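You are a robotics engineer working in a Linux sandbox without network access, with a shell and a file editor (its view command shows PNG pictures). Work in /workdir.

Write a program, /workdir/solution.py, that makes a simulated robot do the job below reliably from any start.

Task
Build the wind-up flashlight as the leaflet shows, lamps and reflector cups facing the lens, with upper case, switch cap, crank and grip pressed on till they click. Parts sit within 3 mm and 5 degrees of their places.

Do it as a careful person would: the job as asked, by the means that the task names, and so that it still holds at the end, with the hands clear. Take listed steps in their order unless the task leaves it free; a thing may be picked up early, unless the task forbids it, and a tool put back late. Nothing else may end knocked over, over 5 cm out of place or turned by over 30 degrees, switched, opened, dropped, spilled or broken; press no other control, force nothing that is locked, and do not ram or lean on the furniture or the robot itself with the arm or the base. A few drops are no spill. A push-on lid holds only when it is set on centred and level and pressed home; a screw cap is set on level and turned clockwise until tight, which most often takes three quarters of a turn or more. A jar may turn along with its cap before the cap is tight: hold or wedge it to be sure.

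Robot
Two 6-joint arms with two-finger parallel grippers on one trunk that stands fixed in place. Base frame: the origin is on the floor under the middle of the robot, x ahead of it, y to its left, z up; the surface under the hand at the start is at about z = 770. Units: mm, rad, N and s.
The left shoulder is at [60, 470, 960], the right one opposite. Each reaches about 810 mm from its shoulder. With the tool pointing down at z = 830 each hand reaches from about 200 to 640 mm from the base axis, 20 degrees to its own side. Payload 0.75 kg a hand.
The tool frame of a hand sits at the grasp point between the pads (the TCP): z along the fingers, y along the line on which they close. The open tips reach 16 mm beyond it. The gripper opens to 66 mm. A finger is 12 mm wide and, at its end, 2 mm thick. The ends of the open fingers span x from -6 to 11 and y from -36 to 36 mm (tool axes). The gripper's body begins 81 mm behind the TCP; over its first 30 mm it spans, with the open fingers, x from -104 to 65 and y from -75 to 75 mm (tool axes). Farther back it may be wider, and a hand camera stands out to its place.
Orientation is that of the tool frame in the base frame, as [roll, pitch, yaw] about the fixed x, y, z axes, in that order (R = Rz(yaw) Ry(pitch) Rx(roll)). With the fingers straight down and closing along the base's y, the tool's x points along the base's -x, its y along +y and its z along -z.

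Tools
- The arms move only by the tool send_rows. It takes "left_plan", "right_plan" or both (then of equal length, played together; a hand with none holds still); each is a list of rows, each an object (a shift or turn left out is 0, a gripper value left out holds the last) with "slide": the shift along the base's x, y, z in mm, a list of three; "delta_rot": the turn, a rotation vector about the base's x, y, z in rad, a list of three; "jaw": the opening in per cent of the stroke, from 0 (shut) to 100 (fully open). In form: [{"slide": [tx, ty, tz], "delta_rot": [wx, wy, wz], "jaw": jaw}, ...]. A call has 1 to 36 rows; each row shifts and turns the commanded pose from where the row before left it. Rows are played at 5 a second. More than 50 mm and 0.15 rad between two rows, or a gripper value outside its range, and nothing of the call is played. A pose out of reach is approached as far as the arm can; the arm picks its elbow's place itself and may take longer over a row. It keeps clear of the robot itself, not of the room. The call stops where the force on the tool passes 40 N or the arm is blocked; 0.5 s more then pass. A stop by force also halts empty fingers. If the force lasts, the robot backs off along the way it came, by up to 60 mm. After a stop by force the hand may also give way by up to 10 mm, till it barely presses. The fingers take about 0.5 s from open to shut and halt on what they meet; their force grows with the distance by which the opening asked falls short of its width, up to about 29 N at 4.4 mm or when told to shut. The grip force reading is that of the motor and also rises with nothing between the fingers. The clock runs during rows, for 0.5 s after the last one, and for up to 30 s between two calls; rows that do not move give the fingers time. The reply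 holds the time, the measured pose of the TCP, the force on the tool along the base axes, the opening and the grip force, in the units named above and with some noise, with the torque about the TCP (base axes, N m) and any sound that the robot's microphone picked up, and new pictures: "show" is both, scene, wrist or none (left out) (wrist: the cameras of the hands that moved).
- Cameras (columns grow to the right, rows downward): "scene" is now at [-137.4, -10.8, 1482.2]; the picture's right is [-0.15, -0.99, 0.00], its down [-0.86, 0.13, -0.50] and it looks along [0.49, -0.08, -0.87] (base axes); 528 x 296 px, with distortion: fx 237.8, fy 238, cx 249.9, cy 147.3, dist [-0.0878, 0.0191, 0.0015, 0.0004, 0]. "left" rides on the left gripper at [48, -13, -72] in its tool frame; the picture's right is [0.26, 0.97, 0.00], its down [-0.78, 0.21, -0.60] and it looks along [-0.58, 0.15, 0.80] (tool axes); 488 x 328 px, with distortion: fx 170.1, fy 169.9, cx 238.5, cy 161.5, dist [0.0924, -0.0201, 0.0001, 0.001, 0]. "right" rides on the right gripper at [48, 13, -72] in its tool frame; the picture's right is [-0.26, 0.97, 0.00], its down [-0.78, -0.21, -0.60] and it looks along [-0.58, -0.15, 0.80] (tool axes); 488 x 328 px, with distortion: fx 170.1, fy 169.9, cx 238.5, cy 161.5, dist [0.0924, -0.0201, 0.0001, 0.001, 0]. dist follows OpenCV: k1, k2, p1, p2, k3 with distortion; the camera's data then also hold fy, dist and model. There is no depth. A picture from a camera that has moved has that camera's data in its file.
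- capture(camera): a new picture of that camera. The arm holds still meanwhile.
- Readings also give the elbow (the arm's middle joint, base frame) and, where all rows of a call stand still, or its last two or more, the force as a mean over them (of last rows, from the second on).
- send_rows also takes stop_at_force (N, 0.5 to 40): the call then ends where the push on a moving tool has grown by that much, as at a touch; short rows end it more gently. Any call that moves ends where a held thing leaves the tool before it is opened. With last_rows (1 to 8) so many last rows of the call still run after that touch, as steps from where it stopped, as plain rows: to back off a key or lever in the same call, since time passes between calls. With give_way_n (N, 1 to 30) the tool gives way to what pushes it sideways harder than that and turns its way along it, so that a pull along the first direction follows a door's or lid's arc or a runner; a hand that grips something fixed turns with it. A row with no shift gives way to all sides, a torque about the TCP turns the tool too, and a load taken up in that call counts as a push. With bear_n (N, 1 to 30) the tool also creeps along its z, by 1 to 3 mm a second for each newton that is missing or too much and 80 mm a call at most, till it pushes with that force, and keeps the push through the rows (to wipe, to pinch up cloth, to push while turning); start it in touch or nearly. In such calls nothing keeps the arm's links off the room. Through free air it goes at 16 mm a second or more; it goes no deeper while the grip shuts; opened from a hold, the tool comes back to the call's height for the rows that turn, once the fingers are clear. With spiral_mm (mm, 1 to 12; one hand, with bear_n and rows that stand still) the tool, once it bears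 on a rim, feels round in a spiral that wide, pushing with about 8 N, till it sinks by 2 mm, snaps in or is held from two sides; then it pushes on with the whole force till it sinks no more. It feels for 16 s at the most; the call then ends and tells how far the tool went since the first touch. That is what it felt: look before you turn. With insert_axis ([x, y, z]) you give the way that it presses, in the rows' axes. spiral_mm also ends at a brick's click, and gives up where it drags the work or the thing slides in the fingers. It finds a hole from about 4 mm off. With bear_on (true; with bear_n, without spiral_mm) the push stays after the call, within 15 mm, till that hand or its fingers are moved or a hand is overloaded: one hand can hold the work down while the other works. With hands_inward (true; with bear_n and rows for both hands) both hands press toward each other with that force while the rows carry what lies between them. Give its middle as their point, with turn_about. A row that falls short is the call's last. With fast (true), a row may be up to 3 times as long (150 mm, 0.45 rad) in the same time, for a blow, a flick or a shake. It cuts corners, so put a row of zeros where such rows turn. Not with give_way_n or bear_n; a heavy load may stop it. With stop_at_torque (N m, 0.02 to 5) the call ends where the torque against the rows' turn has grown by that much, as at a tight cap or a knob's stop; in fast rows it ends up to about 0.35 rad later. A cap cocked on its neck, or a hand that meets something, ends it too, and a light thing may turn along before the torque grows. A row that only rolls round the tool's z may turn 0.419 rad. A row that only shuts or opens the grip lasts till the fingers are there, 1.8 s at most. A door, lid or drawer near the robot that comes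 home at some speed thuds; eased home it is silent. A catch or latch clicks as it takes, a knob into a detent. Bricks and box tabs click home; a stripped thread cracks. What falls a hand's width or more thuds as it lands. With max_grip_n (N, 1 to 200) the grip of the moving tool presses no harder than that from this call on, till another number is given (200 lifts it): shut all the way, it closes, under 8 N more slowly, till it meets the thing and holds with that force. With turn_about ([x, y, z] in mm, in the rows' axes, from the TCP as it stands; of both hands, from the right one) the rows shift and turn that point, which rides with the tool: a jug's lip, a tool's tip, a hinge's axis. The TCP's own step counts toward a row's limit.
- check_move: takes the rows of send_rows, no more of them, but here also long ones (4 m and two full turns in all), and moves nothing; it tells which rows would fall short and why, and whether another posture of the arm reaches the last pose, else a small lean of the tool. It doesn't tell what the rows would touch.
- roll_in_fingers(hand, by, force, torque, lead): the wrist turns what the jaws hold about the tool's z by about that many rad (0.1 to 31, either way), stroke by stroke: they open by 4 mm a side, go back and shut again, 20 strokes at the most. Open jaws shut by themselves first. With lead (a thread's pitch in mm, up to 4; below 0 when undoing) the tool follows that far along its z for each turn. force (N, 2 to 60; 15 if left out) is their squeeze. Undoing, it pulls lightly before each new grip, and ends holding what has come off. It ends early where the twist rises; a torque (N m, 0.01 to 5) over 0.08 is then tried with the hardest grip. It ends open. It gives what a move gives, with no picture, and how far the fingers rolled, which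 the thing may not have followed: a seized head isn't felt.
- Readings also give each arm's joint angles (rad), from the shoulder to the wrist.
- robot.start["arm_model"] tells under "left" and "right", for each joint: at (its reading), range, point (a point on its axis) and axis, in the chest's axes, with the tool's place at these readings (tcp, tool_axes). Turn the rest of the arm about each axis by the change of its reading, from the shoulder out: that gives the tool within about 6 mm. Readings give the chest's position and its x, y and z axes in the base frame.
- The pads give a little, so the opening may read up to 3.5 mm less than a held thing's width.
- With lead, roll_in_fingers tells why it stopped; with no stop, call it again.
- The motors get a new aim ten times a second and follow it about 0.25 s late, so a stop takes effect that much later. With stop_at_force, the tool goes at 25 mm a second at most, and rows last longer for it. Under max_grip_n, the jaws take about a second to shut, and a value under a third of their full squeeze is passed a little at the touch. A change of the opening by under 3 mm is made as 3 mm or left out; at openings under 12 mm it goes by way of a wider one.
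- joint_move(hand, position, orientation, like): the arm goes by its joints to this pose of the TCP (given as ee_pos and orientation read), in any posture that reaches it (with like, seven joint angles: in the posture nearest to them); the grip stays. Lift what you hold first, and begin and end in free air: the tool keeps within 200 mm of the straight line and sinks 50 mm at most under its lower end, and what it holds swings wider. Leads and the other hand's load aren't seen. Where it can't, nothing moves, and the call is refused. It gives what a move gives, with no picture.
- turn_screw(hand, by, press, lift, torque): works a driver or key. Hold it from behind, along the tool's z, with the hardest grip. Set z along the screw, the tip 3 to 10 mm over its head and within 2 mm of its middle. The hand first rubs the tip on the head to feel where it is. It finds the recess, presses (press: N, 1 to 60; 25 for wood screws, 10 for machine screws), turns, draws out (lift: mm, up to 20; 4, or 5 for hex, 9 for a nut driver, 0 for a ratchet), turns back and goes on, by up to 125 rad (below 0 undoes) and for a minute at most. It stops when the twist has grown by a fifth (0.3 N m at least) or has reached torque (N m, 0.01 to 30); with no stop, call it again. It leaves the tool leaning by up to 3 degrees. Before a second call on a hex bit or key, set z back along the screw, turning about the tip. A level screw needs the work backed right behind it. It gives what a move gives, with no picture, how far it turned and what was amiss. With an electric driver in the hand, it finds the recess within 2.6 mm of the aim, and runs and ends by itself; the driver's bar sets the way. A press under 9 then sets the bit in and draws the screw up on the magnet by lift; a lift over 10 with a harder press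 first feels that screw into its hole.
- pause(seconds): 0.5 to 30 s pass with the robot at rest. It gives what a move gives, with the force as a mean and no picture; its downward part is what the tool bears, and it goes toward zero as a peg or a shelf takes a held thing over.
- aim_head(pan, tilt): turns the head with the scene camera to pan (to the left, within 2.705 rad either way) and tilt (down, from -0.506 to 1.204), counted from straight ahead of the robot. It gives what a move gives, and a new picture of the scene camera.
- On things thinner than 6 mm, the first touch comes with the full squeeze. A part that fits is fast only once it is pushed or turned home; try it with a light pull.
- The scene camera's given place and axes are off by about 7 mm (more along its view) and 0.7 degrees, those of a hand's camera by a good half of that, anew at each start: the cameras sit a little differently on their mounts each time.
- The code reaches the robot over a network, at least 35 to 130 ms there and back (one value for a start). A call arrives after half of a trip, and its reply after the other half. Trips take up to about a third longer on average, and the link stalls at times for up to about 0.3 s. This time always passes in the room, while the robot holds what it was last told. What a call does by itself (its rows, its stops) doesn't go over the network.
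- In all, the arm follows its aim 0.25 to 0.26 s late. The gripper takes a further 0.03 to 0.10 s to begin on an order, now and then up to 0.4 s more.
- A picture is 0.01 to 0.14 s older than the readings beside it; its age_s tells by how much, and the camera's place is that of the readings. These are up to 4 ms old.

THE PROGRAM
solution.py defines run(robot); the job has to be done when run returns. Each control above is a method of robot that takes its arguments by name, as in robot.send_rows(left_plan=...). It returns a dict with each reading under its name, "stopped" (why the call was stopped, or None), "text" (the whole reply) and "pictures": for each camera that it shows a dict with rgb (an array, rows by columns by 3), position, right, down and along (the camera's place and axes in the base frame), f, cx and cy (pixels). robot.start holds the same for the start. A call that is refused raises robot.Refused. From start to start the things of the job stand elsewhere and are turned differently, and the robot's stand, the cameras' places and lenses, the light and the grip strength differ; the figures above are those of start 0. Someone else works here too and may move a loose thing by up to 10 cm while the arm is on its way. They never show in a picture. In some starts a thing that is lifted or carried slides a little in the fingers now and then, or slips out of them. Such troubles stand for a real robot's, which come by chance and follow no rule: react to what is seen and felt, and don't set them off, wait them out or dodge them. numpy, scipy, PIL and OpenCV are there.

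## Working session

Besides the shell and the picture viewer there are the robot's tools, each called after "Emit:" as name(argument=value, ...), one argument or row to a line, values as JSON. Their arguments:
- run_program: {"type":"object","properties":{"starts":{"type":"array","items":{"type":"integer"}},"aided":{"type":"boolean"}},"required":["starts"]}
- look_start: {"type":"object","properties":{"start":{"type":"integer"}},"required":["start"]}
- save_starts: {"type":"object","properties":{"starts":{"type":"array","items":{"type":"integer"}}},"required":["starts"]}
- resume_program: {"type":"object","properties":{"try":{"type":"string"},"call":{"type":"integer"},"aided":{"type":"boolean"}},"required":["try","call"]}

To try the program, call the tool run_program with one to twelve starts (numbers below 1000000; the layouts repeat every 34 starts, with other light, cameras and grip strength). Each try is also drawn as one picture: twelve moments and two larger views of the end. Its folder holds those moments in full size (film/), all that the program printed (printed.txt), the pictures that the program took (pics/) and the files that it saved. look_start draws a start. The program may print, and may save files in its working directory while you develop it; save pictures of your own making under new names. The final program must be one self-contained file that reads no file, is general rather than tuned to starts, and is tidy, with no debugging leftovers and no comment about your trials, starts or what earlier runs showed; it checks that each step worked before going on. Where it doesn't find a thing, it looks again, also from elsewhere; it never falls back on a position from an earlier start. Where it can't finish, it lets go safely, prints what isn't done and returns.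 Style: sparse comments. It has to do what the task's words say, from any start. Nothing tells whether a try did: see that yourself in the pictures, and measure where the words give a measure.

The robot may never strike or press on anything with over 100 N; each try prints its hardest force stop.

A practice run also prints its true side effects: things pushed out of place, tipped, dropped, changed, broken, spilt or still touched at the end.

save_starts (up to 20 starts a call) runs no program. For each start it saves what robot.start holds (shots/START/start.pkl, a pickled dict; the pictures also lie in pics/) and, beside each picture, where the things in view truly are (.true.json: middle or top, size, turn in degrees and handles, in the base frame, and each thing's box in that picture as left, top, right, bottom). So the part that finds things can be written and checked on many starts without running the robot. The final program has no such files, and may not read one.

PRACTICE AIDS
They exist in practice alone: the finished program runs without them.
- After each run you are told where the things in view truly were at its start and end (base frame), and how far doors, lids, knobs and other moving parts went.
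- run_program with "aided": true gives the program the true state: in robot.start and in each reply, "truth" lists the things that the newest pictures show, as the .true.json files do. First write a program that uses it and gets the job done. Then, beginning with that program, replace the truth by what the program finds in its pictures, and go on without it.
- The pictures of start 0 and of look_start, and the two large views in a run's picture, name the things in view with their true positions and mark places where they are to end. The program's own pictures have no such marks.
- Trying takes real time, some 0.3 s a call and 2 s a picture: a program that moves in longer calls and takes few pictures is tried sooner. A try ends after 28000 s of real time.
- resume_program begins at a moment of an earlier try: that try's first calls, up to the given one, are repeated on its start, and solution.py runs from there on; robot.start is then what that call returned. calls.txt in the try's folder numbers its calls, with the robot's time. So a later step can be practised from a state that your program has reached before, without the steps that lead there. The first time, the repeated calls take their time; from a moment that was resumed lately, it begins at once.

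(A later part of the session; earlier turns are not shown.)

```bash
cd /workdir; cat src/f_arm.py; cat src/d_models.py
```

```text
# ---------------------------------------------------------------- one arm

class Trouble(Exception):
    """A step that did not work."""


class Slack:
    """How far each joint's command leads it within its friction band, tracked by a particle filter."""
    BAND = np.array([3, 14, 8, 3, 4, 3]) * 1e-3

    def __init__(self, n=400):
        self.random = np.random.default_rng(1)
        self.band = self.BAND[:, None] * np.exp(0.3 * self.random.normal(size=(6, n)))
        self.forget()

    def forget(self):
        self.lead = self.band * self.random.uniform(-1, 1, self.band.shape)

    def follow(self, orders, moved, seconds, noise, free):
        """Updates the particles after a run of orders. When the tool is not free, the lead beyond the band is a push."""
        shape = self.band.shape
        orders = orders[..., None] + np.zeros(shape)
        orders[-1] += noise @ self.random.normal(size=(noise.shape[1], shape[1]))
        held, lead = self.lead, self.lead + orders.sum(0)
        if not free:
            self.lead = lead - moved[:, None]
            return
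        for order in orders:
            held = np.clip(held + order, -self.band, self.band)
        held *= np.exp(-seconds / 17)
        off = (lead - held - moved[:, None]) / (0.0006 + 0.05 * np.abs(moved[:, None]))
        weight = np.cumsum((1 + off ** 2 / 4) ** -2.5, 1)
        picks = np.array([np.searchsorted(w, (np.arange(shape[1]) + 0.5) / shape[1] * w[-1]) for w in weight])
        self.lead = np.take_along_axis(held, picks, 1)
        usual = self.BAND[:, None]
        band = np.take_along_axis(self.band, picks, 1)
        self.band = usual * (band / usual) ** 0.995 * np.exp(0.025 * self.random.normal(size=shape))

    def best_shift(self, to_joints, to_miss, miss):
        """The shift of the command that is likeliest to remove a miss."""
        band, lead = self.band[:, ::8], self.lead[:, ::8]
        best = np.linalg.solve(to_miss @ to_joints, miss)
        for width in 5.0, 2.5, 1.2, 0.6, 0.3, 0.15:
            shifts = best + width * np.r_[np.zeros((1, 3)), self.random.normal(size=(150, 3))]
            ahead = lead + (shifts @ to_joints.T)[..., None]
            gain = to_miss @ (ahead - 0.95 * np.clip(ahead, -band, band))
            cost = ((gain.mean(2) - miss) ** 2 + 0.4 * gain.var(2)).sum(1) + 0.004 * (shifts ** 2).sum(1)
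            best = shifts[cost.argmin()]
        return best


def straight(start, end):
    """Poses along a straight move that slows down at its end."""
    d = gap(end, start)
    size = max(norm(d[:3]) / 12, norm(d[3:]) / 0.08)
    n = int(size) + 2 if size > 0.05 else 0
    return [nudge(start, d * (1 - (1 - (k + 1) / n) ** 1.6)) for k in range(n)]


class Arm:
    STIFFNESS, TOUCH = np.array([43, 265, 227, 10, 37, 10]) * 1e3, 5.5

    def __init__(self, robot, name):
        self.robot, self.name, self.side = robot, name, 1 if name == 'right' else -1
        self.calibration, self.slack = Calibration(self.side), Slack()
        self.gains, self.snaps = np.ones(3), 0
        self.read(robot.start)
        self.mount = inv(forward(self.side, self.q) @ self.calibration.flange()) @ View(robot.start['pictures'][name]).pose

    def read(self, reply):
        self.reply, self.time = reply, reply['time']
        self.q = read_joints(self.name, reply)
        self.width, self.force = reply[self.name + '_width'], reply[self.name + '_contact_force'][2]
        self.snaps += any(line.startswith('heard') and 'snap' in line for line in reply['text'].splitlines())

    @property
    def pose(self):
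        return self.calibration.tool(self.q)

    def sag(self, q):
        return chain(self.side, q)[1][2] * [0, 4.2e-5, 2.5e-5, 0, 0, 0]

    def aim(self, aims, **options):
        """Moves the joints' commands from the first of aims through the others."""
        poses = [forward(self.side, q + self.sag(q)) for q in aims]
        return self.send(list(map(gap, poses[1:], poses)), np.diff(aims, axis=0), **options)

    def send(self, steps, orders=np.zeros((1, 6)), jaw=None, free=True, jaw_step=0, **options):
        """Plays steps (shift and turn) that change the joints' commands by orders."""
        rows = []
        for k, d in enumerate(steps):
            n = int(max(norm(d[:3]) / 48, norm(d[3:]) / 0.145)) + 1
            rows += [dict(slide=(d[:3] / n).tolist(), delta_rot=(d[3:] / n).tolist()) for _ in range(n)]
            if k == jaw_step and jaw is not None:
                rows[-n]['jaw'] = float(np.clip(jaw / 0.66, 0, 100))
        q, then = self.q, self.time
        for k in range(0, len(rows), 36):
            try:
                self.read(self.robot.send_rows(**{self.name + '_plan': rows[k:k + 36]}, **options))
            except self.robot.Refused as refusal:
                raise Trouble(refusal)
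            stopped = self.reply['stopped']
            if stopped or 'out of reach' in self.reply['text'] or 'bear_n' in options:
                self.slack.forget()
                if 'bear_n' in options or 'now the measured one' in (stopped or ''):
                    self.slack.lead -= 0.6 * self.sag(self.q)[:, None]
                if stopped and free:
                    raise Trouble(stopped)
                return
        rough = np.linalg.pinv(chain(self.side, self.q)[1])[:, 3:] * 0.004 * np.any(np.array(steps)[:, 3:])
        noise = np.c_[np.eye(6) * 0.0005 * np.any(steps), rough]
        free = free and (len(rows) > 3 or abs(self.force) < self.TOUCH)
        self.slack.follow(orders, self.q - q, min(self.time - then - 0.2 * len(rows), 20), noise, free)

    def follow(self, path, **options):
        """Goes along joint angles, taking up the slack wherever a joint turns round."""
        path = np.vstack([self.q, path])
        band, leads = self.slack.band.mean(1), [self.slack.lead.mean(1)]
        for step in np.diff(path, axis=0):
            leads.append(np.clip(leads[-1] + 6 * step, -0.9 * band, 0.9 * band))
        self.aim(path + leads, **options)

    def to_joints(self):
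        return np.linalg.pinv(chain(self.side, self.q + self.slack.lead.mean(1))[1])[:, :3]

    def slide(self, shifts, **options):
        """Pure shifts of the command; they are carried out more finely than turns."""
        return self.send([np.r_[d, 0, 0, 0] for d in shifts], shifts @ self.to_joints().T, **options)

    def line(self, T, **options):
        self.follow([self.calibration.joints(S) for S in straight(self.pose, T) or [T]], **options)

    def step(self, point, goal, **options):
        """One fine step that brings a point of the tool to a goal."""
        here = apply(self.pose, point)
        W = np.diag([1, 1, 0.5])
        J = self.calibration.tool(self.q, here)[1][:3, :6]
        d = self.slack.best_shift(self.to_joints(), W @ J, W @ (goal - here))
        return self.slide([0.75 * d, 0.25 * d] if norm(d) > 3 else [d], **options)

    def settle(self, point, goal, tolerance=0.4, tries=6):
        for _ in range(tries):
            if norm((goal - apply(self.pose, point)) * [1, 1, 0.4]) < tolerance or self.force > self.TOUCH + 1:
                return
            self.step(point, goal)
        if norm((goal - apply(self.pose, point)) * [1, 1, 0.4]) > 3.5:
            raise Trouble('the hand does not get there')

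    def lower(self, point, goal, depth, guided=-np.inf, force=TOUCH):
        """Lowers a point of the tool over a goal until it is down to depth or bears with a force; returns its height.

        Below the height guided, it is left to the seat to steer."""
        before = np.inf
        for _ in range(22):
            here = apply(self.pose, point)
            height = here[2] - goal[2]
            if height < depth + 0.4 or self.force > force + 4 * (before - height > 1):
                break
            before = height
            self.step(point, np.r_[(here if height < guided else goal)[:2], goal[2] + max(height - 2.4, depth - 0.6)])
        return apply(self.pose, point)[2] - goal[2]

    def ease(self):
        for _ in range(4):
            if self.force > self.TOUCH - 1:
                self.slide([EZ * min(0.6 * self.force - 1.5, 3)], free=False)

    def rise(self, height):
        start = apply(self.pose, PAD)
        for z in np.linspace(0, 1, int(height / 5) + 2)[1:] ** 1.3 * height:
            self.step(PAD, start + EZ * z)

    def travel(self, T, lift, jaw=None):
        """A move by the joints, raised wherever lift(pose) asks for it."""
        joints, tool = self.calibration.joints, self.calibration.tool
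        start, end = (shift(z=lift(S)) @ S for S in (self.pose, T))
        q0, q1 = joints(start), joints(end)
        poses = [tool(q0 + (q1 - q0) * t) for t in np.linspace(0, 1, 13)]
        n = int(sum(max(norm(d[:3]) / 30, norm(d[3:]) / 0.1) for d in map(gap, poses[1:], poses))) + 3
        t = np.arange(1, n) / n
        poses = [tool(q0 + (q1 - q0) * k) for k in 0.35 * t + 0.65 * t * t * (3 - 2 * t)]
        lifts = np.array([lift(S) for S in poses])
        poses = [shift(z=(lifts - 8 * np.abs(np.arange(n - 1) - k)).max()) @ S for k, S in enumerate(poses)]
        up = straight(self.pose, start)
        self.follow([joints(S) for S in up + poses + [end] + straight(end, T)], jaw=jaw, jaw_step=len(up))

    def bear(self, point, force):
        """Loads the joints so that a point of the tool, which is in touch, pushes down with a force."""
        upward = self.calibration.tool(self.q, apply(self.pose, point))[1][2, :6]
        load = -upward * np.clip(force - self.force, -20, 6) / self.STIFFNESS
        self.aim(self.q + self.slack.lead.mean(1) + np.outer([0, 0.33, 0.67, 1, 1, 1], load), free=False)

    def push(self, point, limit, floor):
        """Pushes down ever harder, up to a snap, a force or a height, and lets up again; whether it snapped."""
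        snaps = self.snaps
        for force in np.minimum(np.arange(8, limit + 8, 3.5), limit):
            self.bear(point, force)
            if self.snaps > snaps or self.reply['stopped'] or apply(self.pose, point)[2] < floor:
                break
        for _ in range(5):
            if self.force > 7:
                self.bear(point, self.force / 2 + 1)
        return self.snaps > snaps

    def feel_round(self, radius):
        self.send(np.zeros((2, 6)), free=False, bear_n=4, spiral_mm=radius, insert_axis=[0, 0, -1])

    def grip(self, width):
        self.send(np.zeros((3, 6)), jaw=width, free=width > 0)

    def shot(self):
        self.send(np.zeros((1, 6)), show='wrist')
        return self.reply['pictures'][self.name], self.q, self.width

    def view(self, picture, q, width):
        view = View(picture, self.gains)
        view.pose = self.calibration.tool(q) @ self.mount
        view.bodies = [(Shape(fingers(width), 50), inv(self.mount))]
        return view

    def find_fingers(self, shots):
        """Colour gains and the camera's true place on the hand, from shots with open fingers."""
        pictures, q, _ = zip(*shots)
        self.gains = np.median([g for g in map(white_balance, pictures) if g is not None], 0)
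        given = [inv(forward(self.side, a)) @ View(p).pose for p, a in zip(pictures, q)]
        view = View({**pictures[0], 'rgb': np.mean([p['rgb'] for p in pictures], 0)}, self.gains)
        view.pose = inv(self.calibration.flange()) @ nudge(given[0], np.mean([gap(T, given[0]) for T in given], 0))
        ends, along = Shape(fingers(self.width)[:4]), unit(PAD - view.pose[:3, 3])
        fit = max((hunt([view], ends, shift(*along * depth), spread(4, 0.5), tries=12) for depth in range(-21, 22, 3)),
                  key=lambda fit: fit.score)
        self.mount = inv(fit.T) @ view.pose



# ---------------------------------------------------------------- the hand and the bench

def fingers(width, flare=0):
    sections = [(16, -4.4, 5.3, 0, 1.5), (-6, -12.4, 9.4, 2.2, 11.9), (-40, -24.9, 17.5, 5.6, 23.1 + flare / 3),
                (-44, -25, 24, 6, 25 + flare / 3), (-70, -25, 27, 8, 28 + flare)]
    return [dict(stuff=FINGER, corners=np.array([[s[1 + i], side * (width / 2 + s[3 + j]), s[0]]
                                                 for s in pair for j in (0, 1) for i in (0, 1)]))
            for pair in zip(sections, sections[1:]) for side in (-1, 1)]


def skin(pieces, step):
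    """Points all over the faces of blocks."""
    points = []
    for a, b, c, d in np.array([p['corners'] for p in pieces])[:, BLOCK_FACES].reshape(-1, 4, 3):
        u, v = (np.linspace(0, 1, int(max(norm(e), norm(f)) / step) + 2) for e, f in ((b - a, c - d), (d - a, c - b)))
        u, v = (w.reshape(-1, 1) for w in np.meshgrid(u, v))
        points.append((a + u * (b - a)) * (1 - v) + (d + u * (c - d)) * v)
    return np.unique(np.vstack(points).round(1), axis=0)


def ribs(piece, step):
    """Points along the four long edges of a finger's piece."""
    low, high = piece['corners'].reshape(2, 4, 3)
    return np.linspace(low, high, int(norm(high[0] - low[0]) / step) + 2).reshape(-1, 3)


FINGER_PIECES = fingers(0, 12)[1::2]
TIPS = np.vstack([skin(FINGER_PIECES[:1], 4.0), skin(FINGER_PIECES[1:], 18.0),
                  ribs(FINGER_PIECES[0], 2.0), ribs(FINGER_PIECES[1], 3.0)])
BODY = skin([box((-30, 40), (-66, 66), (-78, -112), VOID), box((36, 65), (-27, 27), (-72, -112), VOID),
             box((-111, 0), (-24, 24), (-98, -152), VOID), box((-35, 35), (-35, 35), (-112, -230), VOID)], 32.0)


def finger_points(width):
    one = TIPS + [0, width / 2, 0]
    return np.vstack([one, one * [1, -1, 1]])


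# The bench has its origin under the middle of the lower case, on the mat; x points to the lens.
MAT_X, MAT_Y, MAT_THICK, TABLE_EDGE, TABLE_Z = (-279.5, 279.5), (-170, 49.5), 9.0, -190.0, 770.0
FLOOR, WALL = 3.5, 19.7
POSTS = [(-32, 17.1, 24.2), (-8, 21.8, 28.7), (18.1, 26.3, 33.1)]
HOLDERS = 135, 195


def lower_case():
    pieces = [box((-75, 75), (-28, 28), (0, FLOOR), ORANGE), box((-75, -72), (-28, 28), (0, WALL), ORANGE),
              rod(14.2, (FLOOR, 8.3), ORANGE, (-52, 0), 12.4)]
    for s in (-1, 1):
        pieces += [box((-75, 75), (s * 28, s * 25), (0, WALL), ORANGE), rod(9.5, (FLOOR, 8.3), ORANGE, (34.1, s * 15.2), 7.9)]
        pieces += [box(x, (s * 20.7, s * 27), (FLOOR, 17.6), ORANGE)
                   for x in ((46.3, 48.3), (52.3, 54.3), (67.3, 69.2), (73.2, 75))]
    for x, shoulder_z, top in POSTS:
        pieces += [rod(3.5, (FLOOR, shoulder_z), ORANGE, (x, 0)), rod(1.3, (shoulder_z, top), STEEL, (x, 0))]
    return pieces


def fixtures():
    pieces = [box(MAT_X, MAT_Y, (-MAT_THICK, 0), MAT), box((138.5, 146.5), (-122, -98), (0, 7.8), WOOD)]
    for s in (-1, 1):
        pieces += [box((s * 75.9, s * 83.8), (-36.8, 36.8), (0, 6.3), WOOD)]
        pieces += [box((s * 20, s * 83.8), (t * 28.9, t * 36.8), (0, 6.3), WOOD) for t in (-1, 1)]
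        pieces += [box((x + s * 1.9, x + s * 7), (-20, 20), (0, 8.5), WOOD) for x in HOLDERS]
    return pieces


FIXTURES, BENCH = Shape(fixtures(), 3.0), Shape(fixtures() + lower_case(), 3.0)
TABLE_TOP = Shape([box((-900, 900), (-300, 600), (-40, -MAT_THICK), TABLE)], 1000)
I4 = np.eye(4)
BATTERY_BOX = Shape([box((-48, 48), (-38, 38), (-MAT_THICK, 35), VOID)], 1000)
KEEP_OUT = [(BATTERY_BOX, frame(rot(EZ * 9 * DEG), (205, 138, 0))), (BATTERY_BOX, frame(rot(EZ * -5 * DEG), (350, 122, 0))),
            (Shape([box((-535, -376), (-178, -102), (-MAT_THICK, 48), VOID)], 1000), I4)]


# ---------------------------------------------------------------- the parts

def hold(at, width, cost=0.0, across=EY, pitch=(-60, 60), depth=3):
    """A family of grasps round a point: the fingers close along across and come in at any pitch about it."""
    poses = []
    for a in np.arange(pitch[0], pitch[1] + 1, 7.5) * DEG:
        z = rot(unit(across) * a) @ -(EY if across[2] else EZ)
        for y in unit(across), -unit(across):
            R = np.c_[np.cross(y, z), y, z]
            poses.append((frame(R, at - R @ (PAD - EZ * depth)), width, cost))
    return poses


class Kind:
    """A sort of part, with its origin under its middle as built and x toward the lens.

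    entry: how far above its seat it begins to engage; give: how far its seat yields to a push;
    aside: how far toward the lens it keeps on the way down, to pass its neighbour; nose: where it fits most tightly;
    ups: what points up when it rests on a flat top; flips: axes of half turns that make no difference;
    wrong: the axis of a half turn that looks much the same but is wrong; plain: the support of a sure fit."""

    def __init__(self, colour, pieces, holds, entry, ups, spins=False, flips=(), wrong=None, clicks=False,
                 give=0.0, aside=0.0, nose=0.0):
        self.colour, self.entry, self.spins, self.wrong, self.clicks, self.give = colour, entry, spins, wrong, clicks, give
        self.shape, self.ups, self.aside, self.nose = Shape(pieces, 1.5), unit(ups), aside * EX, nose * EX
        self.plain = {MIRROR: 0.32, STEEL: 0.21, GREY: 0.24, WHITE: 0.26, GLASS: 0.33, BLACK: 0.18}.get(colour, 0.15)
        low, high = self.shape.points.min(0), self.shape.points.max(0)
        self.middle, self.size = (low + high) / 2, high - low
        self.radius = np.linalg.norm(self.shape.points - self.middle, axis=1).max()
        self.top = EZ * (100 - self.shape.cast(np.array([0, 2.0, 100]), -EZ[None])[0][0])
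        flips = [I4] + [self.half_turn(axis) for axis in flips]
        self.turns = np.array([F @ turn(EZ * a) for F in flips for a in np.arange(0, 360, 10 if spins else 360) * DEG])
        holds = [h for h in sum(holds, []) if self.shape.distance(apply(h[0], finger_points(h[1] + 3))).min() > 1.2]
        self.grasps, self.widths, self.costs = (np.array([h[k] for h in holds]) for k in range(3))

    def half_turn(self, axis):
        return shift(*self.middle) @ turn(axis * np.pi) @ shift(*-self.middle)


def gear(colour, radius, hub, height):
    pieces = [rod(radius, (0, 3.3), colour, bore=1.6), rod(hub, (3.3, height), colour, bore=1.6 * (colour != RED))]
    holds = [hold((0, 0, z), 2 * hub, cost) for z, cost in ((min(height - 4.5, 13), 0), (height - 2, 0.7))]
    holds.append(hold((0, 0, 1.6), 2 * radius, 3, pitch=(-180, 175)))
    return Kind(colour, pieces, holds, 7.5, [EZ, -EZ, (3.3 - height, 0, hub - radius)], spins=True, aside=2.5)


def plate(colour, half, pieces, **more):
    holds = [hold((0, 0, z), 48, cost, pitch=(-90, 90)) for z, cost in ((25, 0.6), (28, 1.0))]
    holds += [hold((0, y, z), 2 * half, cost + abs(y) / 30, EX, (-67.5, 67.5))
              for y in (-14, 0, 14) for z, cost in ((24, 0), (28, 0.5))]
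    holds += [hold((0, 0, 15.5), 31, 1.0, EZ, ANY)] + [hold((0, 0, 15.5), 48, 1.2, pitch=(a, a + 60)) for a in (-120, 60)]
    for a in np.array([37.5, 45, 60, 90]) if half < 3 else []:
        holds += [hold((s * (4.85 * np.cos(a * DEG) - 0.9), 0, 24), 48, 1.5, pitch=(s * a, s * a), depth=0) for s in (-1, 1)]
    pieces = [box((-half, half), (-24, 24), (0, 31), colour)] + pieces
    return Kind(colour, pieces, holds, 16.5, [EZ, EX, -EX, EY], **more)


def peg(colour, pieces, width, length, heights, entry, **more):
    holds = [hold((0, 0, z), width, cost, pitch=pitch) for z, cost, pitch in heights]
    holds.append(hold((0, 0, length / 2), length, 1.5, EZ, (0, 0)))
    return Kind(colour, pieces, holds, entry, [EZ, EX, -EZ], spins=True, **more)


PAD = np.array([0.45, 0, 16])
LAMPS, SIDEWAYS = (-15, 0, 15), np.c_[EY, EZ, EX]
ABOVE, BELOW, ANY = (-90, 90), (90, 270), (-180, 175)
DYNAMO = Kind(STEEL, [rod(12, (0, 13), STEEL), rod(4.3, (13, 24), BRASS)],
              [hold((0, 0, 10), 24, 0, pitch=ANY), hold((0, 0, 12), 24, 0.6),
               hold((0, 0, 18.5), 8.6, 0.5), hold((0, 0, 21), 8.6, 1)], 5.1, [EZ, EX], spins=True)
CELL = peg(GREEN, [rod(7.5, (0, 21), GREEN)], 15, 21, [(15, 0, ABOVE), (17.5, 0.4, ABOVE), (20, 1.2, ABOVE)], 5.1, flips=[EY])
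BOARD = plate(GREEN, 1.5, [box((1.5, 1.7), (y - 3.3, y + 3.3), (12.2, 18.8), YELLOW) for y in LAMPS], flips=[EX], wrong=EZ)
LENS = plate(GLASS, 1.5, [], flips=[EX, EY, EZ], aside=3)
REFLECTOR = plate(MIRROR, 6, [rod(r, (s * 6, s * 6.05), HOLE, (y, 15.5), axes=SIDEWAYS)
                             for y in LAMPS for s, r in ((-1, 2.9), (1, 7))], flips=[EX], wrong=EZ, aside=3)
LOWER_CASE = Kind(ORANGE, lower_case(), [], 0, [EZ])
UPPER_CASE = Kind(BLACK, [box((-75, 75), (-28, 28), (16.2, 19.2), BLACK), box((-75, -72), (-28, 28), (0, 18.2), BLACK),
                          rod(6.25, (19.2, 19.25), HOLE, (18, 0)), rod(2, (19.2, 25.5), STEEL, (52, 0))]
                  + [box((-75, 75), (s * 28, s * 25), (0, 18.2), BLACK) for s in (-1, 1)],
                  [hold((x, 0, 11), 56, ((x - 25) / 30) ** 2) for x in (-30, -10, 10, 25, 40)], 16, [EZ, -EZ],
                  wrong=EZ, clicks=True, nose=50)
UPPER_BULK = Shape([box((-75, 75), (-28, 28), (0, 19.2), VOID)], 1000)
CAP = peg(CYAN, [rod(7, (0, 9), CYAN), rod(2.8, (-0.05, 0), HOLE)], 14, 9,
          [(5.5, 0, ABOVE), (7.5, 0.4, ABOVE), (9, 1.5, ABOVE), (3.5, 0, BELOW), (1.5, 0.4, BELOW)], 6.2, wrong=EX, clicks=True)
GRIP = peg(BLACK, [rod(7.3, (0, 15.7), BLACK), rod(5.8, (15.7, 18), BLACK)], 14.6, 18,
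           [(9.5, 0, ANY), (12, 0.3, ABOVE), (14.5, 1.5, ABOVE), (4, 1.5, BELOW)], 8.6, wrong=EX, clicks=True, give=3.0)
CRANK = Kind(GREY, [rod(8.8, (0, 14.4), GREY, bore=4.9), rod(8.8, (12.4, 14.4), GREY),
                    box((-57.6, -6), (-4.3, 4.3), (7.8, 13.4), GREY), rod(2, (13.4, 22), STEEL, (-52.5, 0))],
             [hold((0, 0, 9), 17.6, abs(a) / 60, rot(EZ * a * DEG) @ EY, ANY) for a in (-35, -18, 0, 18, 35)]
             + [hold((-52.5, 0.4 * s, 18.6), 4, 2, EX, sorted((45 * s, 53 * s)), 0) for s in (-1, 1)]
             + [hold((0, 0, 1), 17.6, 2, EX, BELOW), hold((-20, 0, 10.6), 5.6, 0.3, EZ, ANY)],
             9, [(0.16, 0, 1), (0.078, 1, 0), (0.078, -1, 0), (-0.127, 0, -1)], clicks=True)
CRANK.costs += 1.5 * (CRANK.grasps[:, 0, 0] < -0.5)  # with its arm toward the camera, its pitch hardly shows

# The leaflet's steps: each part, and its place on the part that bears it. The crank's weight tips the drive gear
# on its pin, so its arm is set over the switch cap, which keeps that tilt under 5 degrees.
STEPS = [('dynamo', DYNAMO, 'lower case', shift(-52, 0, FLOOR)),
         ('first cell', CELL, 'lower case', shift(34.1, 15.2, FLOOR)),
         ('second cell', CELL, 'lower case', shift(34.1, -15.2, FLOOR)),
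         ('small gear', gear(WHITE, 15.8, 5.8, 18), 'lower case', shift(-32, 0, 17.1)),
         ('middle gear', gear(YELLOW, 17.8, 5.8, 14), 'lower case', shift(-8, 0, 21.8)),
         ('drive gear', gear(RED, 19.6, 4.5, 25.5), 'lower case', shift(18.1, 0, 26.3)),
         ('lamp board', BOARD, 'lower case', shift(50.3, 0, FLOOR)),
         ('reflector', REFLECTOR, 'lower case', shift(60.8, 0, FLOOR)),
         ('lens', LENS, 'lower case', shift(71.25, 0, FLOOR)),
         ('upper case', UPPER_CASE, 'lower case', shift(0, 0, 20)),
         ('switch cap', CAP, 'upper case', shift(52, 0, 19.3)),
         ('crank', CRANK, 'drive gear', shift(0, 0, 17) @ turn(EZ * np.pi)),
         ('grip', GRIP, 'crank', shift(-52.5, 0, 13.7))]
EASIEST_TO_TELL = ['upper case', 'drive gear', 'middle gear', 'first cell', 'second cell', 'switch cap', 'small gear',
                   'lamp board', 'crank', 'grip', 'dynamo', 'lens', 'reflector']
```

```bash
cd /workdir; cat t76.py; python t76.py 047_start176 "small middle drive lower" 200 700 2>&1 | head -70; cat runs/047_start176/printed.txt | head -5 | cut -c1-200
```

```text
import sys,pickle,numpy as np
from dev import *
run=sys.argv[1]; names=sys.argv[2].split(','); a=int(sys.argv[3]); b=int(sys.argv[4])
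L=int(run.split('_')[1])%34
f=open('runs/%s/views.pkl'%run.replace('_','_start'),'rb')
B=inv(case_of(L)); last={}
while True:
    try: v=pickle.load(f)
    except EOFError: break
    if not a<=v['n']<=b: continue
    for n in names:
        for t in v['truth'].get(TNAME.get(n,n),[]):
            s=(tuple(np.round(apply(B,t['centre']))),t.get('tilt'),t.get('yaw'))
            if last.get(n)!=s: print(v['n'],n,[float(x) for x in s[0]],s[1:]); last[n]=s
Traceback (most recent call last):
  File "/workdir/t76.py", line 4, in <module>
    L=int(run.split('_')[1])%34
      ~~~^^^^^^^^^^^^^^^^^^^
ValueError: invalid literal for int() with base 10: 'start176'
small gear: the small gear does not find its seat
Stopped: the small gear was not found. Not mounted: small gear, upper case, switch cap, crank, grip
dyna:56 firs:106 seco:101 smal:53 midd:56 driv:58 lamp:43 refl:48 lens:46 calls 1073 real 2764 cpu 241
```

```bash
cd /workdir; cat rig.py | head -150
```

```text
[ctx8] started Dec31 01:48. i_job rewritten (untested at start). harness = rig.py (logs to log.txt, ovN.png, sK.pkl)
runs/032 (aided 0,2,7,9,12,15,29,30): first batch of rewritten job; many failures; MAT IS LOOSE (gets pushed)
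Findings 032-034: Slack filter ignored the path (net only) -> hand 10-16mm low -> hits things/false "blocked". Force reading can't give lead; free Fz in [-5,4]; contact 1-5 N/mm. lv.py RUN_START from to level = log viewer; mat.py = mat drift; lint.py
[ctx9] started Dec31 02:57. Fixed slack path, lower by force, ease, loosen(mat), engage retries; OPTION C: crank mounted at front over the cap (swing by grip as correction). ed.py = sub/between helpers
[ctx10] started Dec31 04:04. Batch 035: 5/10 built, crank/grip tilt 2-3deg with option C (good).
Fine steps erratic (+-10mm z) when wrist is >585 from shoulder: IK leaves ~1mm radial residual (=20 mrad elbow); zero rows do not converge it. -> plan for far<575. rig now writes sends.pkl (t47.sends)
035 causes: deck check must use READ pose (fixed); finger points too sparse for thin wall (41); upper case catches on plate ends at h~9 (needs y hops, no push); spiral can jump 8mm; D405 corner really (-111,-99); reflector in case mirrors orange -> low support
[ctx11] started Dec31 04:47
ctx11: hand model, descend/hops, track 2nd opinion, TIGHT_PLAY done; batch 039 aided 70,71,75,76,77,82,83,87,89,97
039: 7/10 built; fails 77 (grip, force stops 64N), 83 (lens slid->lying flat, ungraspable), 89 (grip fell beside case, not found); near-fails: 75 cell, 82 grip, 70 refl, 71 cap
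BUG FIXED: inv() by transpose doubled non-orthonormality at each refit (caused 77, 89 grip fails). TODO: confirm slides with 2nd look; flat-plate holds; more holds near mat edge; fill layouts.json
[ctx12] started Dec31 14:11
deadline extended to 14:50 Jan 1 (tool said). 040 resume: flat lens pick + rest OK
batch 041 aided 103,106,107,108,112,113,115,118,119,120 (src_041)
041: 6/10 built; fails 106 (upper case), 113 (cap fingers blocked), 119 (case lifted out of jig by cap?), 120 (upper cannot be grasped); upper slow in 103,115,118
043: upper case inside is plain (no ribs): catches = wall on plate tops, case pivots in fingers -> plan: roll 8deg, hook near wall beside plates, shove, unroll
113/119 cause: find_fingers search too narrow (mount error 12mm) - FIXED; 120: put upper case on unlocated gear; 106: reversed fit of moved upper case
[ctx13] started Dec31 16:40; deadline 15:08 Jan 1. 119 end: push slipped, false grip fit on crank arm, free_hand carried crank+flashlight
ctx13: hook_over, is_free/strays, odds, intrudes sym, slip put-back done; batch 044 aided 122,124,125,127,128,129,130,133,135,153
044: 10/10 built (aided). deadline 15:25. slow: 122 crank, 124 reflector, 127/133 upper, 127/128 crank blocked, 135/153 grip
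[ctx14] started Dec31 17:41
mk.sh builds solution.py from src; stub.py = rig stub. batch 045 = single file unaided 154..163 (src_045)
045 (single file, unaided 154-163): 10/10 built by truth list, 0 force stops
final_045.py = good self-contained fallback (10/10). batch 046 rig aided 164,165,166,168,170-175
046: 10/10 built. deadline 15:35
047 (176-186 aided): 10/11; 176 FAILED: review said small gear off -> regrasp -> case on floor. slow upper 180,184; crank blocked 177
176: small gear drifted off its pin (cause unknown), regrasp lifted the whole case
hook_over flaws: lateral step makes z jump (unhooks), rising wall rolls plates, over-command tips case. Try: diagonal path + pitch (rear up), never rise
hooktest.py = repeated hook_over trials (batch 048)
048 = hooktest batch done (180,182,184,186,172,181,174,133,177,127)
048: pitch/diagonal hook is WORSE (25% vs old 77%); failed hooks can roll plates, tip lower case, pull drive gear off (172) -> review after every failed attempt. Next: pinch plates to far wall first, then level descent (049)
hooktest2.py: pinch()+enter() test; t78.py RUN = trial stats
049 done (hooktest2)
import os; os.environ['OMP_NUM_THREADS']='1'; os.environ['OPENBLAS_NUM_THREADS']='1'
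import dev, functools, traceback, resource
from dev import *
cv2.setNumThreads(1)
class G: f=None; depth=0; ims=[]; b=None; robot=None; part=None; low=[]; shots=[]; t0=time.time(); L=None
def log(*a):
    if G.f is None: G.f=open('log.txt','a')
    print('%4d '%(G.robot.n if G.robot else 0)+' '*G.depth+' '.join(str(x) for x in a),file=G.f,flush=True)
def f1(v,d=1): return ','.join('%.*f'%(d,x) for x in np.ravel(v))
def pstr(p):
    if p.pose is None: return p.name+'@None'
    return '%s@%s t%.0f'%(p.name,f1(p.centre),angle(p.pose[:3,2],EZ)/DEG)
class Count:
    def __init__(s,r,n=0):
        s.r=r; s.n=n; s.start=r.start; s.Refused=r.Refused; s.truth={}
        if n: s.start={**r.start,'pictures':pickle.load(open('/workdir/shots/0/start.pkl','rb'))['pictures']}
    def __getattr__(s,k):
        f=getattr(s.r,k)
        def g(*a,**kw):
            s.n+=1; r=f(*a,**kw)
            pickle.dump((s.n,k,kw,{x:y for x,y in r.items() if x not in('pictures','truth','text')},'out of reach' in r['text']),open('sends.pkl','ab'))
            if r.get('truth') and r.get('pictures'):
                s.truth={}
                for t in r['truth']: s.truth.setdefault(t['name'],[]).append(t)
            return r
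        return g
def true_of(p):
    l=G.robot.truth.get(TNAME.get(p.name),[])
    if not l or G.L is None: return ''
    B=inv(case_of(G.L)); ref=p.centre if p.pose is not None else np.zeros(3)
    t=min(l,key=lambda t:norm(apply(B,t['centre'])-ref))
    return ' TRUE %s t%s y%s'%(f1(apply(B,t['centre'])),t.get('tilt'),t.get('yaw'))
def show(v):
    if isinstance(v,Part): return pstr(v)
    if isinstance(v,Arm): return v.name
    if isinstance(v,np.ndarray) and v.shape==(4,4): return 'T(%s l%.0f)'%(f1(v[:3,3]),min(angle(v[:3,2],EZ),angle(v[:3,2],-EZ))/DEG)
    if isinstance(v,np.ndarray) and v.size<=6: return f1(v)
    if isinstance(v,(bool,np.bool_)): return str(v)
    if isinstance(v,(float,int)): return '%.2f'%v
    if isinstance(v,Fit): return 'fit(%.2f n%d %s)'%(v.support,v.count,show(v.T))
    if v is None: return '-'
    return '.'
def traced(cls,name,after=None):
    f=getattr(cls,name)
    @functools.wraps(f)
    def g(self,*a,**k):
        log('>',name,*[show(v) for v in a]); G.depth+=1
        try: r=f(self,*a,**k)
        except Exception as e:
            G.depth-=1; log('!',name,repr(e)[:200]); raise
        G.depth-=1
        if r is not None and show(r)!='.' or after: log('<',name,show(r),after(self,*a) if after else '')
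        return r
    setattr(cls,name,g)
def state(self,p,*a): return pstr(p)+true_of(p)+(' mis '+f1(p.misplacement()) if p.is_on_case() else '')
for n in 'calibrate survey close_views grasp carry let_go put_down insert descend hook_over is_free press move make_room review swing_crank rest_crank withdraw in_hand confirms'.split(): traced(Builder,n)
for n in 'track inspect seek'.split(): traced(Builder,n,state)
traced(Builder,'take_stock',lambda s,*a:'\n'+'\n'.join('        '+pstr(p)+'   was '+(f1(true_part(G.L,p.name)[0]) if G.L is not None and true_part(G.L,p.name)[0] is not None else '?') for p in s.parts))
for n in 'push feel_round'.split(): traced(Arm,n)
traced(Arm,'lower',lambda s,*a:'F%.0f'%s.force)
traced(Arm,'find_fingers')
_send=Arm.send
def send(self,steps,*a,**o):
    try: return _send(self,steps,*a,**o)
    finally:
        r=self.reply; txt=' | '.join(l[:160] for l in r['text'].split('\n') if l and not l.startswith(('left_','right_','time','chest','head pan','truth','left joints','right joints','stops so far')))
        fr=sys._getframe(1); names=[]
        while fr.f_code.co_filename.endswith('f_arm.py'): names.append(fr.f_code.co_name); fr=fr.f_back
        log('  .',self.name[0],names[-1] if names else '',len(steps),'pad',f1(apply(self.pose,PAD)),'w%.1f'%self.width,'F'+f1(r[self.name+'_contact_force'],0),txt,('STOP '+r['stopped']) if r['stopped'] else '')
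Arm.send=send
def picture(part,fit,view,tag):
    w=max(70,part.kind.radius*2.6*view.f/norm(view.pose[:3,3]-apply(fit.T,part.kind.middle)))
    G.ims.append(overlay(view,[(part.kind.shape,fit.T)],view.see(apply(fit.T,part.kind.middle)),(w,w),160/w,'%d %s %.2f'%(G.robot.n,tag[:6],fit.support),gamma=.75))
    k=(len(G.ims)-1)//60; sheet(G.ims[k*60:],10,'ov%d.png'%k)
    if len(G.ims)%60==0: G.ims[:]=[None]*len(G.ims)
def owner(shape):
    ps=[p for p in G.b.kit.values() if p.kind.shape is shape]
    return ps[0] if ps else None
_hunt=dev.hunt
def hunt(views,shape,T,info,*a,**k):
    fit=_hunt(views,shape,T,info,*a,**k); p=G.b and owner(shape)
    fr=sys._getframe(1)
    while fr.f_code.co_name in('fit','<listcomp>','<genexpr>','fit_held'): fr=fr.f_back
    c=fr.f_code.co_name
    if p:
        log('  ~',c,p.name,'sup %.2f/%.2f n%d'%(fit.support,p.kind.plain,fit.count),'d',f1(gap(fit.T@shift(*p.kind.middle),T@shift(*p.kind.middle))*U),'at',f1(apply(fit.T,p.kind.middle)),'t%.1f'%(angle(fit.T[:3,2],EZ)/DEG),true_of(G.part) if G.part and G.part.kind is p.kind else '')
        if p.kind is not LOWER_CASE and c!='take_stock': picture(p,fit,views[0],c)
    else: log('  ~',c,'score %.2f'%fit.score,f1(gap(fit.T,T)*U))
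    return fit
dev.hunt=hunt
def fitted(name):
    f=getattr(dev,name)
    def g(kind,views,*a,**k):
        r=f(kind,views,*a,**k); fit=r[0] if isinstance(r,tuple) else r; p=owner(kind.shape)
        log('  ~',name,p.name,'none' if fit is None else 'sup %.2f/%.2f n%d at %s t%.0f'%(fit.support,kind.plain,fit.count,f1(apply(fit.T,kind.middle)),angle(fit.T[:3,2],EZ)/DEG),'odds %.2f'%r[1] if isinstance(r,tuple) else '')
        if fit is not None and sys._getframe(1).f_code.co_name=='inspect': picture(p,fit,views[0],name)
        return r
    setattr(dev,name,g)
for n in 'locate right_way_round find'.split(): fitted(n)
_pv=Builder.place_view
def place_view(self,arm,shot,*a,**k):
    v,s=_pv(self,arm,shot,*a,**k)
    if G.keep:
        pic={**shot[0],'rgb':None}
        pickle.dump(dict(n=G.robot.n,arm=arm.name,shot=(pic,*shot[1:]),png=cv2.imencode('.png',np.asarray(shot[0]['rgb']))[1],pose=v.pose,tool=arm.calibration.tool(shot[1]),mount=arm.mount,gains=arm.gains,score=s,truth=G.robot.truth,parts=[(p.pose,p.built) for p in self.kit.values()],held=self.held and (self.held[0].name,*self.held[1:])),open('views.pkl','ab'))
    return v,s
G.keep=True
_lo=Builder.loosen
def loosen(self,mm):
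    if mm>2: log('LOOSEN',mm)
    _lo(self,mm)
Builder.loosen=loosen
Builder.place_view=place_view
def save(b,name):
    st=dict(calls=G.robot.n,L=G.L,parts=[(p.pose,p.built,p.snapped,p.felt) for p in b.kit.values()],active=b.active and b.active.name,arms=[{k:v for k,v in a.__dict__.items() if k not in('robot','calibration','slack','reply')}|dict(cal=a.calibration.__dict__,slack=a.slack.__dict__) for a in b.arms])
    pickle.dump(st,open(name+'.pkl','wb')); log('SAVED',name,G.robot.n)
def load(b,st):
    for p,s in zip(b.kit.values(),st['parts']): p.pose,p.built,p.snapped,p.felt=(*s,False)[:4]
    for a,d in zip(b.arms,st['arms']):
        a.calibration.__dict__.update(d.pop('cal')); a.slack.__dict__.update(d.pop('slack')); a.__dict__.update(d)
        if a.name==st['active']: b.active=a
_build=Builder.build
def build(self,part):
    save(self,'s%d'%self.parts.index(part)); G.part=part; n=G.robot.n
    log('==== BUILD',part.name,'robot time %.0f'%self.active.time,'real %.0f'%(time.time()-G.t0),'cpu %.0f'%time.process_time(),'MB',resource.getrusage(0).ru_maxrss//1024)
    _build(self,part); log('==== DONE',state(self,part)); G.summary.append('%s:%d'%(part.name.replace(' ','')[:4],G.robot.n-n))
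G.summary=[]
Builder.build=build
_rest=Builder.rest_crank
def rest_crank(self): save(self,'s13'); G.part=self.kit['crank']; _rest(self)
Builder.rest_crank=rest_crank
_init=Builder.__init__
def init(self,robot): _init(self,robot); G.b=self
Builder.__init__=init
def _print(*a): log('PRINT',*a); print(*[str(x)[:100] for x in a])
dev.print=_print
def start(robot):
    G.robot=Count(robot)
    if robot.start.get('truth'): G.L=int(truth_of(robot))
    else:
        d=os.getcwd().split('start')[-1].split('/')[0]
        G.L=int(d)%34 if d.isdigit() else None
    log('layout',G.L,os.getcwd())
    try: dev.run(G.robot)
    except Exception: log(traceback.format_exc()); print(traceback.format_exc()[-600:])
    print(' '.join(G.summary),'calls',G.robot.n,'real %.0f cpu %.0f'%(time.time()-G.t0,time.process_time()))
def resume(robot,fn,body=None):
    st=pickle.load(open(fn,'rb')); G.robot=Count(robot,st['calls']); G.L=st['L']; b=Builder(G.robot); load(b,st)
    try:
        if body: body(b)
```

```bash
cd /workdir; python t76.py 047_176 "small gear,middle gear,drive gear,lower case,dynamo" 200 700 2>&1 | head -90; grep -n "====" runs/047_start176/log.txt | cut -c1-160 | head -40
```

```text
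200 small gear [-190.0, -52.0, 9.0] (0, -35.0)
200 middle gear [-153.0, 61.0, 3.0] (20, -19.0)
200 drive gear [-183.0, -120.0, 13.0] (0, -99.0)
200 lower case [1.0, -1.0, 17.0] (0, -90.0)
200 dynamo [-51.0, 0.0, 16.0] (0, 20.0)
299 lower case [0.0, 0.0, 17.0] (0, -90.0)
299 dynamo [-52.0, 1.0, 16.0] (0, 20.0)
331 small gear [-29.0, 0.0, 60.0] (0, 41.0)
333 small gear [-29.0, 1.0, 43.0] (0, 41.0)
353 small gear [-32.0, 0.0, 26.0] (0, 42.0)
353 dynamo [-51.0, 0.0, 16.0] (0, 20.0)
388 middle gear [-5.0, -2.0, 58.0] (1, -63.0)
390 middle gear [-5.0, 1.0, 46.0] (0, -63.0)
408 middle gear [-8.0, 0.0, 29.0] (0, -62.0)
440 drive gear [23.0, 2.0, 70.0] (1, -145.0)
442 drive gear [20.0, -1.0, 53.0] (1, -145.0)
466 drive gear [17.0, 0.0, 39.0] (0, -146.0)
466 dynamo [-52.0, 0.0, 16.0] (0, 21.0)
509 small gear [-32.0, 4.0, 27.0] (1, 42.0)
509 middle gear [-7.0, -1.0, 29.0] (0, -62.0)
509 drive gear [19.0, 0.0, 39.0] (0, -147.0)
509 lower case [1.0, 0.0, 17.0] (0, -90.0)
539 small gear [-32.0, 4.0, 26.0] (1, 42.0)
557 small gear [-34.0, 7.0, 27.0] (3, 52.0)
557 middle gear [-8.0, 0.0, 29.0] (0, -62.0)
557 drive gear [18.0, 0.0, 39.0] (0, -146.0)
557 lower case [0.0, 0.0, 17.0] (0, -90.0)
557 dynamo [-53.0, 0.0, 16.0] (0, 21.0)
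586 small gear [-34.0, 7.0, 26.0] (3, 52.0)
648 small gear [-30.0, -1.0, 53.0] (1, 92.0)
648 middle gear [-5.0, 9.0, 54.0] (5, 7.0)
648 drive gear [16.0, 26.0, 63.0] (5, -65.0)
648 lower case [1.0, 15.0, 42.0] (5, -50.0)
648 dynamo [-39.0, -19.0, 44.0] (5, 57.0)
650 small gear [-31.0, 0.0, 42.0] (1, 92.0)
650 middle gear [-6.0, 10.0, 42.0] (6, 22.0)
650 drive gear [15.0, 27.0, 51.0] (6, -47.0)
650 lower case [-1.0, 16.0, 30.0] (6, -49.0)
650 dynamo [-40.0, -18.0, 32.0] (6, 55.0)
666 small gear [-30.0, -1.0, 55.0] (1, 94.0)
666 middle gear [-5.0, 10.0, 56.0] (3, 74.0)
666 drive gear [14.0, 28.0, 66.0] (3, 26.0)
666 lower case [0.0, 16.0, 44.0] (3, -47.0)
666 dynamo [-38.0, -20.0, 45.0] (3, 76.0)
668 small gear [-30.0, 0.0, 43.0] (2, 94.0)
668 middle gear [-5.0, 11.0, 45.0] (4, 89.0)
668 drive gear [15.0, 28.0, 54.0] (4, 47.0)
668 lower case [1.0, 16.0, 33.0] (4, -48.0)
668 dynamo [-37.0, -19.0, 33.0] (4, 79.0)
684 small gear [-32.0, -2.0, 56.0] (2, 93.0)
684 middle gear [-7.0, 9.0, 58.0] (3, 144.0)
684 drive gear [13.0, 26.0, 68.0] (3, 127.0)
684 lower case [-1.0, 14.0, 46.0] (3, -48.0)
684 dynamo [-39.0, -21.0, 46.0] (3, 93.0)
686 small gear [-30.0, 1.0, 44.0] (2, 93.0)
686 middle gear [-4.0, 11.0, 45.0] (3, 157.0)
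686 drive gear [16.0, 28.0, 55.0] (3, 146.0)
686 lower case [2.0, 17.0, 34.0] (3, -48.0)
686 dynamo [-37.0, -18.0, 34.0] (3, 91.0)
155:  41 ==== BUILD dynamo robot time 108 real 277 cpu 49 MB 342
275:  97 ==== DONE dynamo@-52.1,0.1,15.7 t0 TRUE -52.0,0.0,16.0 t0 y21.0 mis 0.1,0.2,0.2
277:  97 ==== BUILD first cell robot time 244 real 380 cpu 57 MB 342
472: 203 ==== DONE first cell@33.9,15.0,13.4 t0 TRUE 34.0,15.0,14.0 t0 y48.0 mis 0.6,-0.8,0.2
474: 203 ==== BUILD second cell robot time 438 real 532 cpu 68 MB 342
666: 304 ==== DONE second cell@34.2,-15.3,14.1 t1 TRUE 34.0,-14.0,14.0 t0 y130.0 mis 0.5,-0.2,0.9
668: 304 ==== BUILD small gear robot time 632 real 678 cpu 79 MB 342
771: 357 ==== DONE small gear@-31.9,0.2,26.6 t0 TRUE -32.0,0.0,26.0 t0 y42.0 mis 0.5,0.4,0.4
773: 357 ==== BUILD middle gear robot time 726 real 757 cpu 84 MB 342
876: 413 ==== DONE middle gear@-8.1,-0.5,28.9 t1 TRUE -8.0,0.0,29.0 t0 y-62.0 mis 0.3,-0.0,0.5
878: 413 ==== BUILD drive gear robot time 828 real 834 cpu 89 MB 342
986: 471 ==== DONE drive gear@17.6,0.1,39.2 t0 TRUE 17.0,0.0,39.0 t0 y-146.0 mis 0.2,-0.0,0.4
988: 471 ==== BUILD lamp board robot time 930 real 916 cpu 95 MB 342
1084: 514 ==== DONE lamp board@50.2,0.1,19.6 t0 TRUE 50.0,0.0,19.0 t0 y-90.0 mis 0.6,0.5,0.3
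1086: 514 ==== BUILD reflector robot time 1016 real 1012 cpu 103 MB 342
1187: 562 ==== DONE reflector@60.1,1.3,19.9 t1 TRUE 60.0,1.0,19.0 t0 y-89.0 mis 1.0,0.8,0.6
1189: 562 ==== BUILD lens robot time 1114 real 1110 cpu 118 MB 342
1287: 608 ==== DONE lens@70.7,0.4,19.4 t0 TRUE 70.0,1.0,19.0 t0 y-90.0 mis 0.1,0.5,0.3
1355: 622  ==== BUILD small gear robot time 1249 real 1226 cpu 133 MB 342
```

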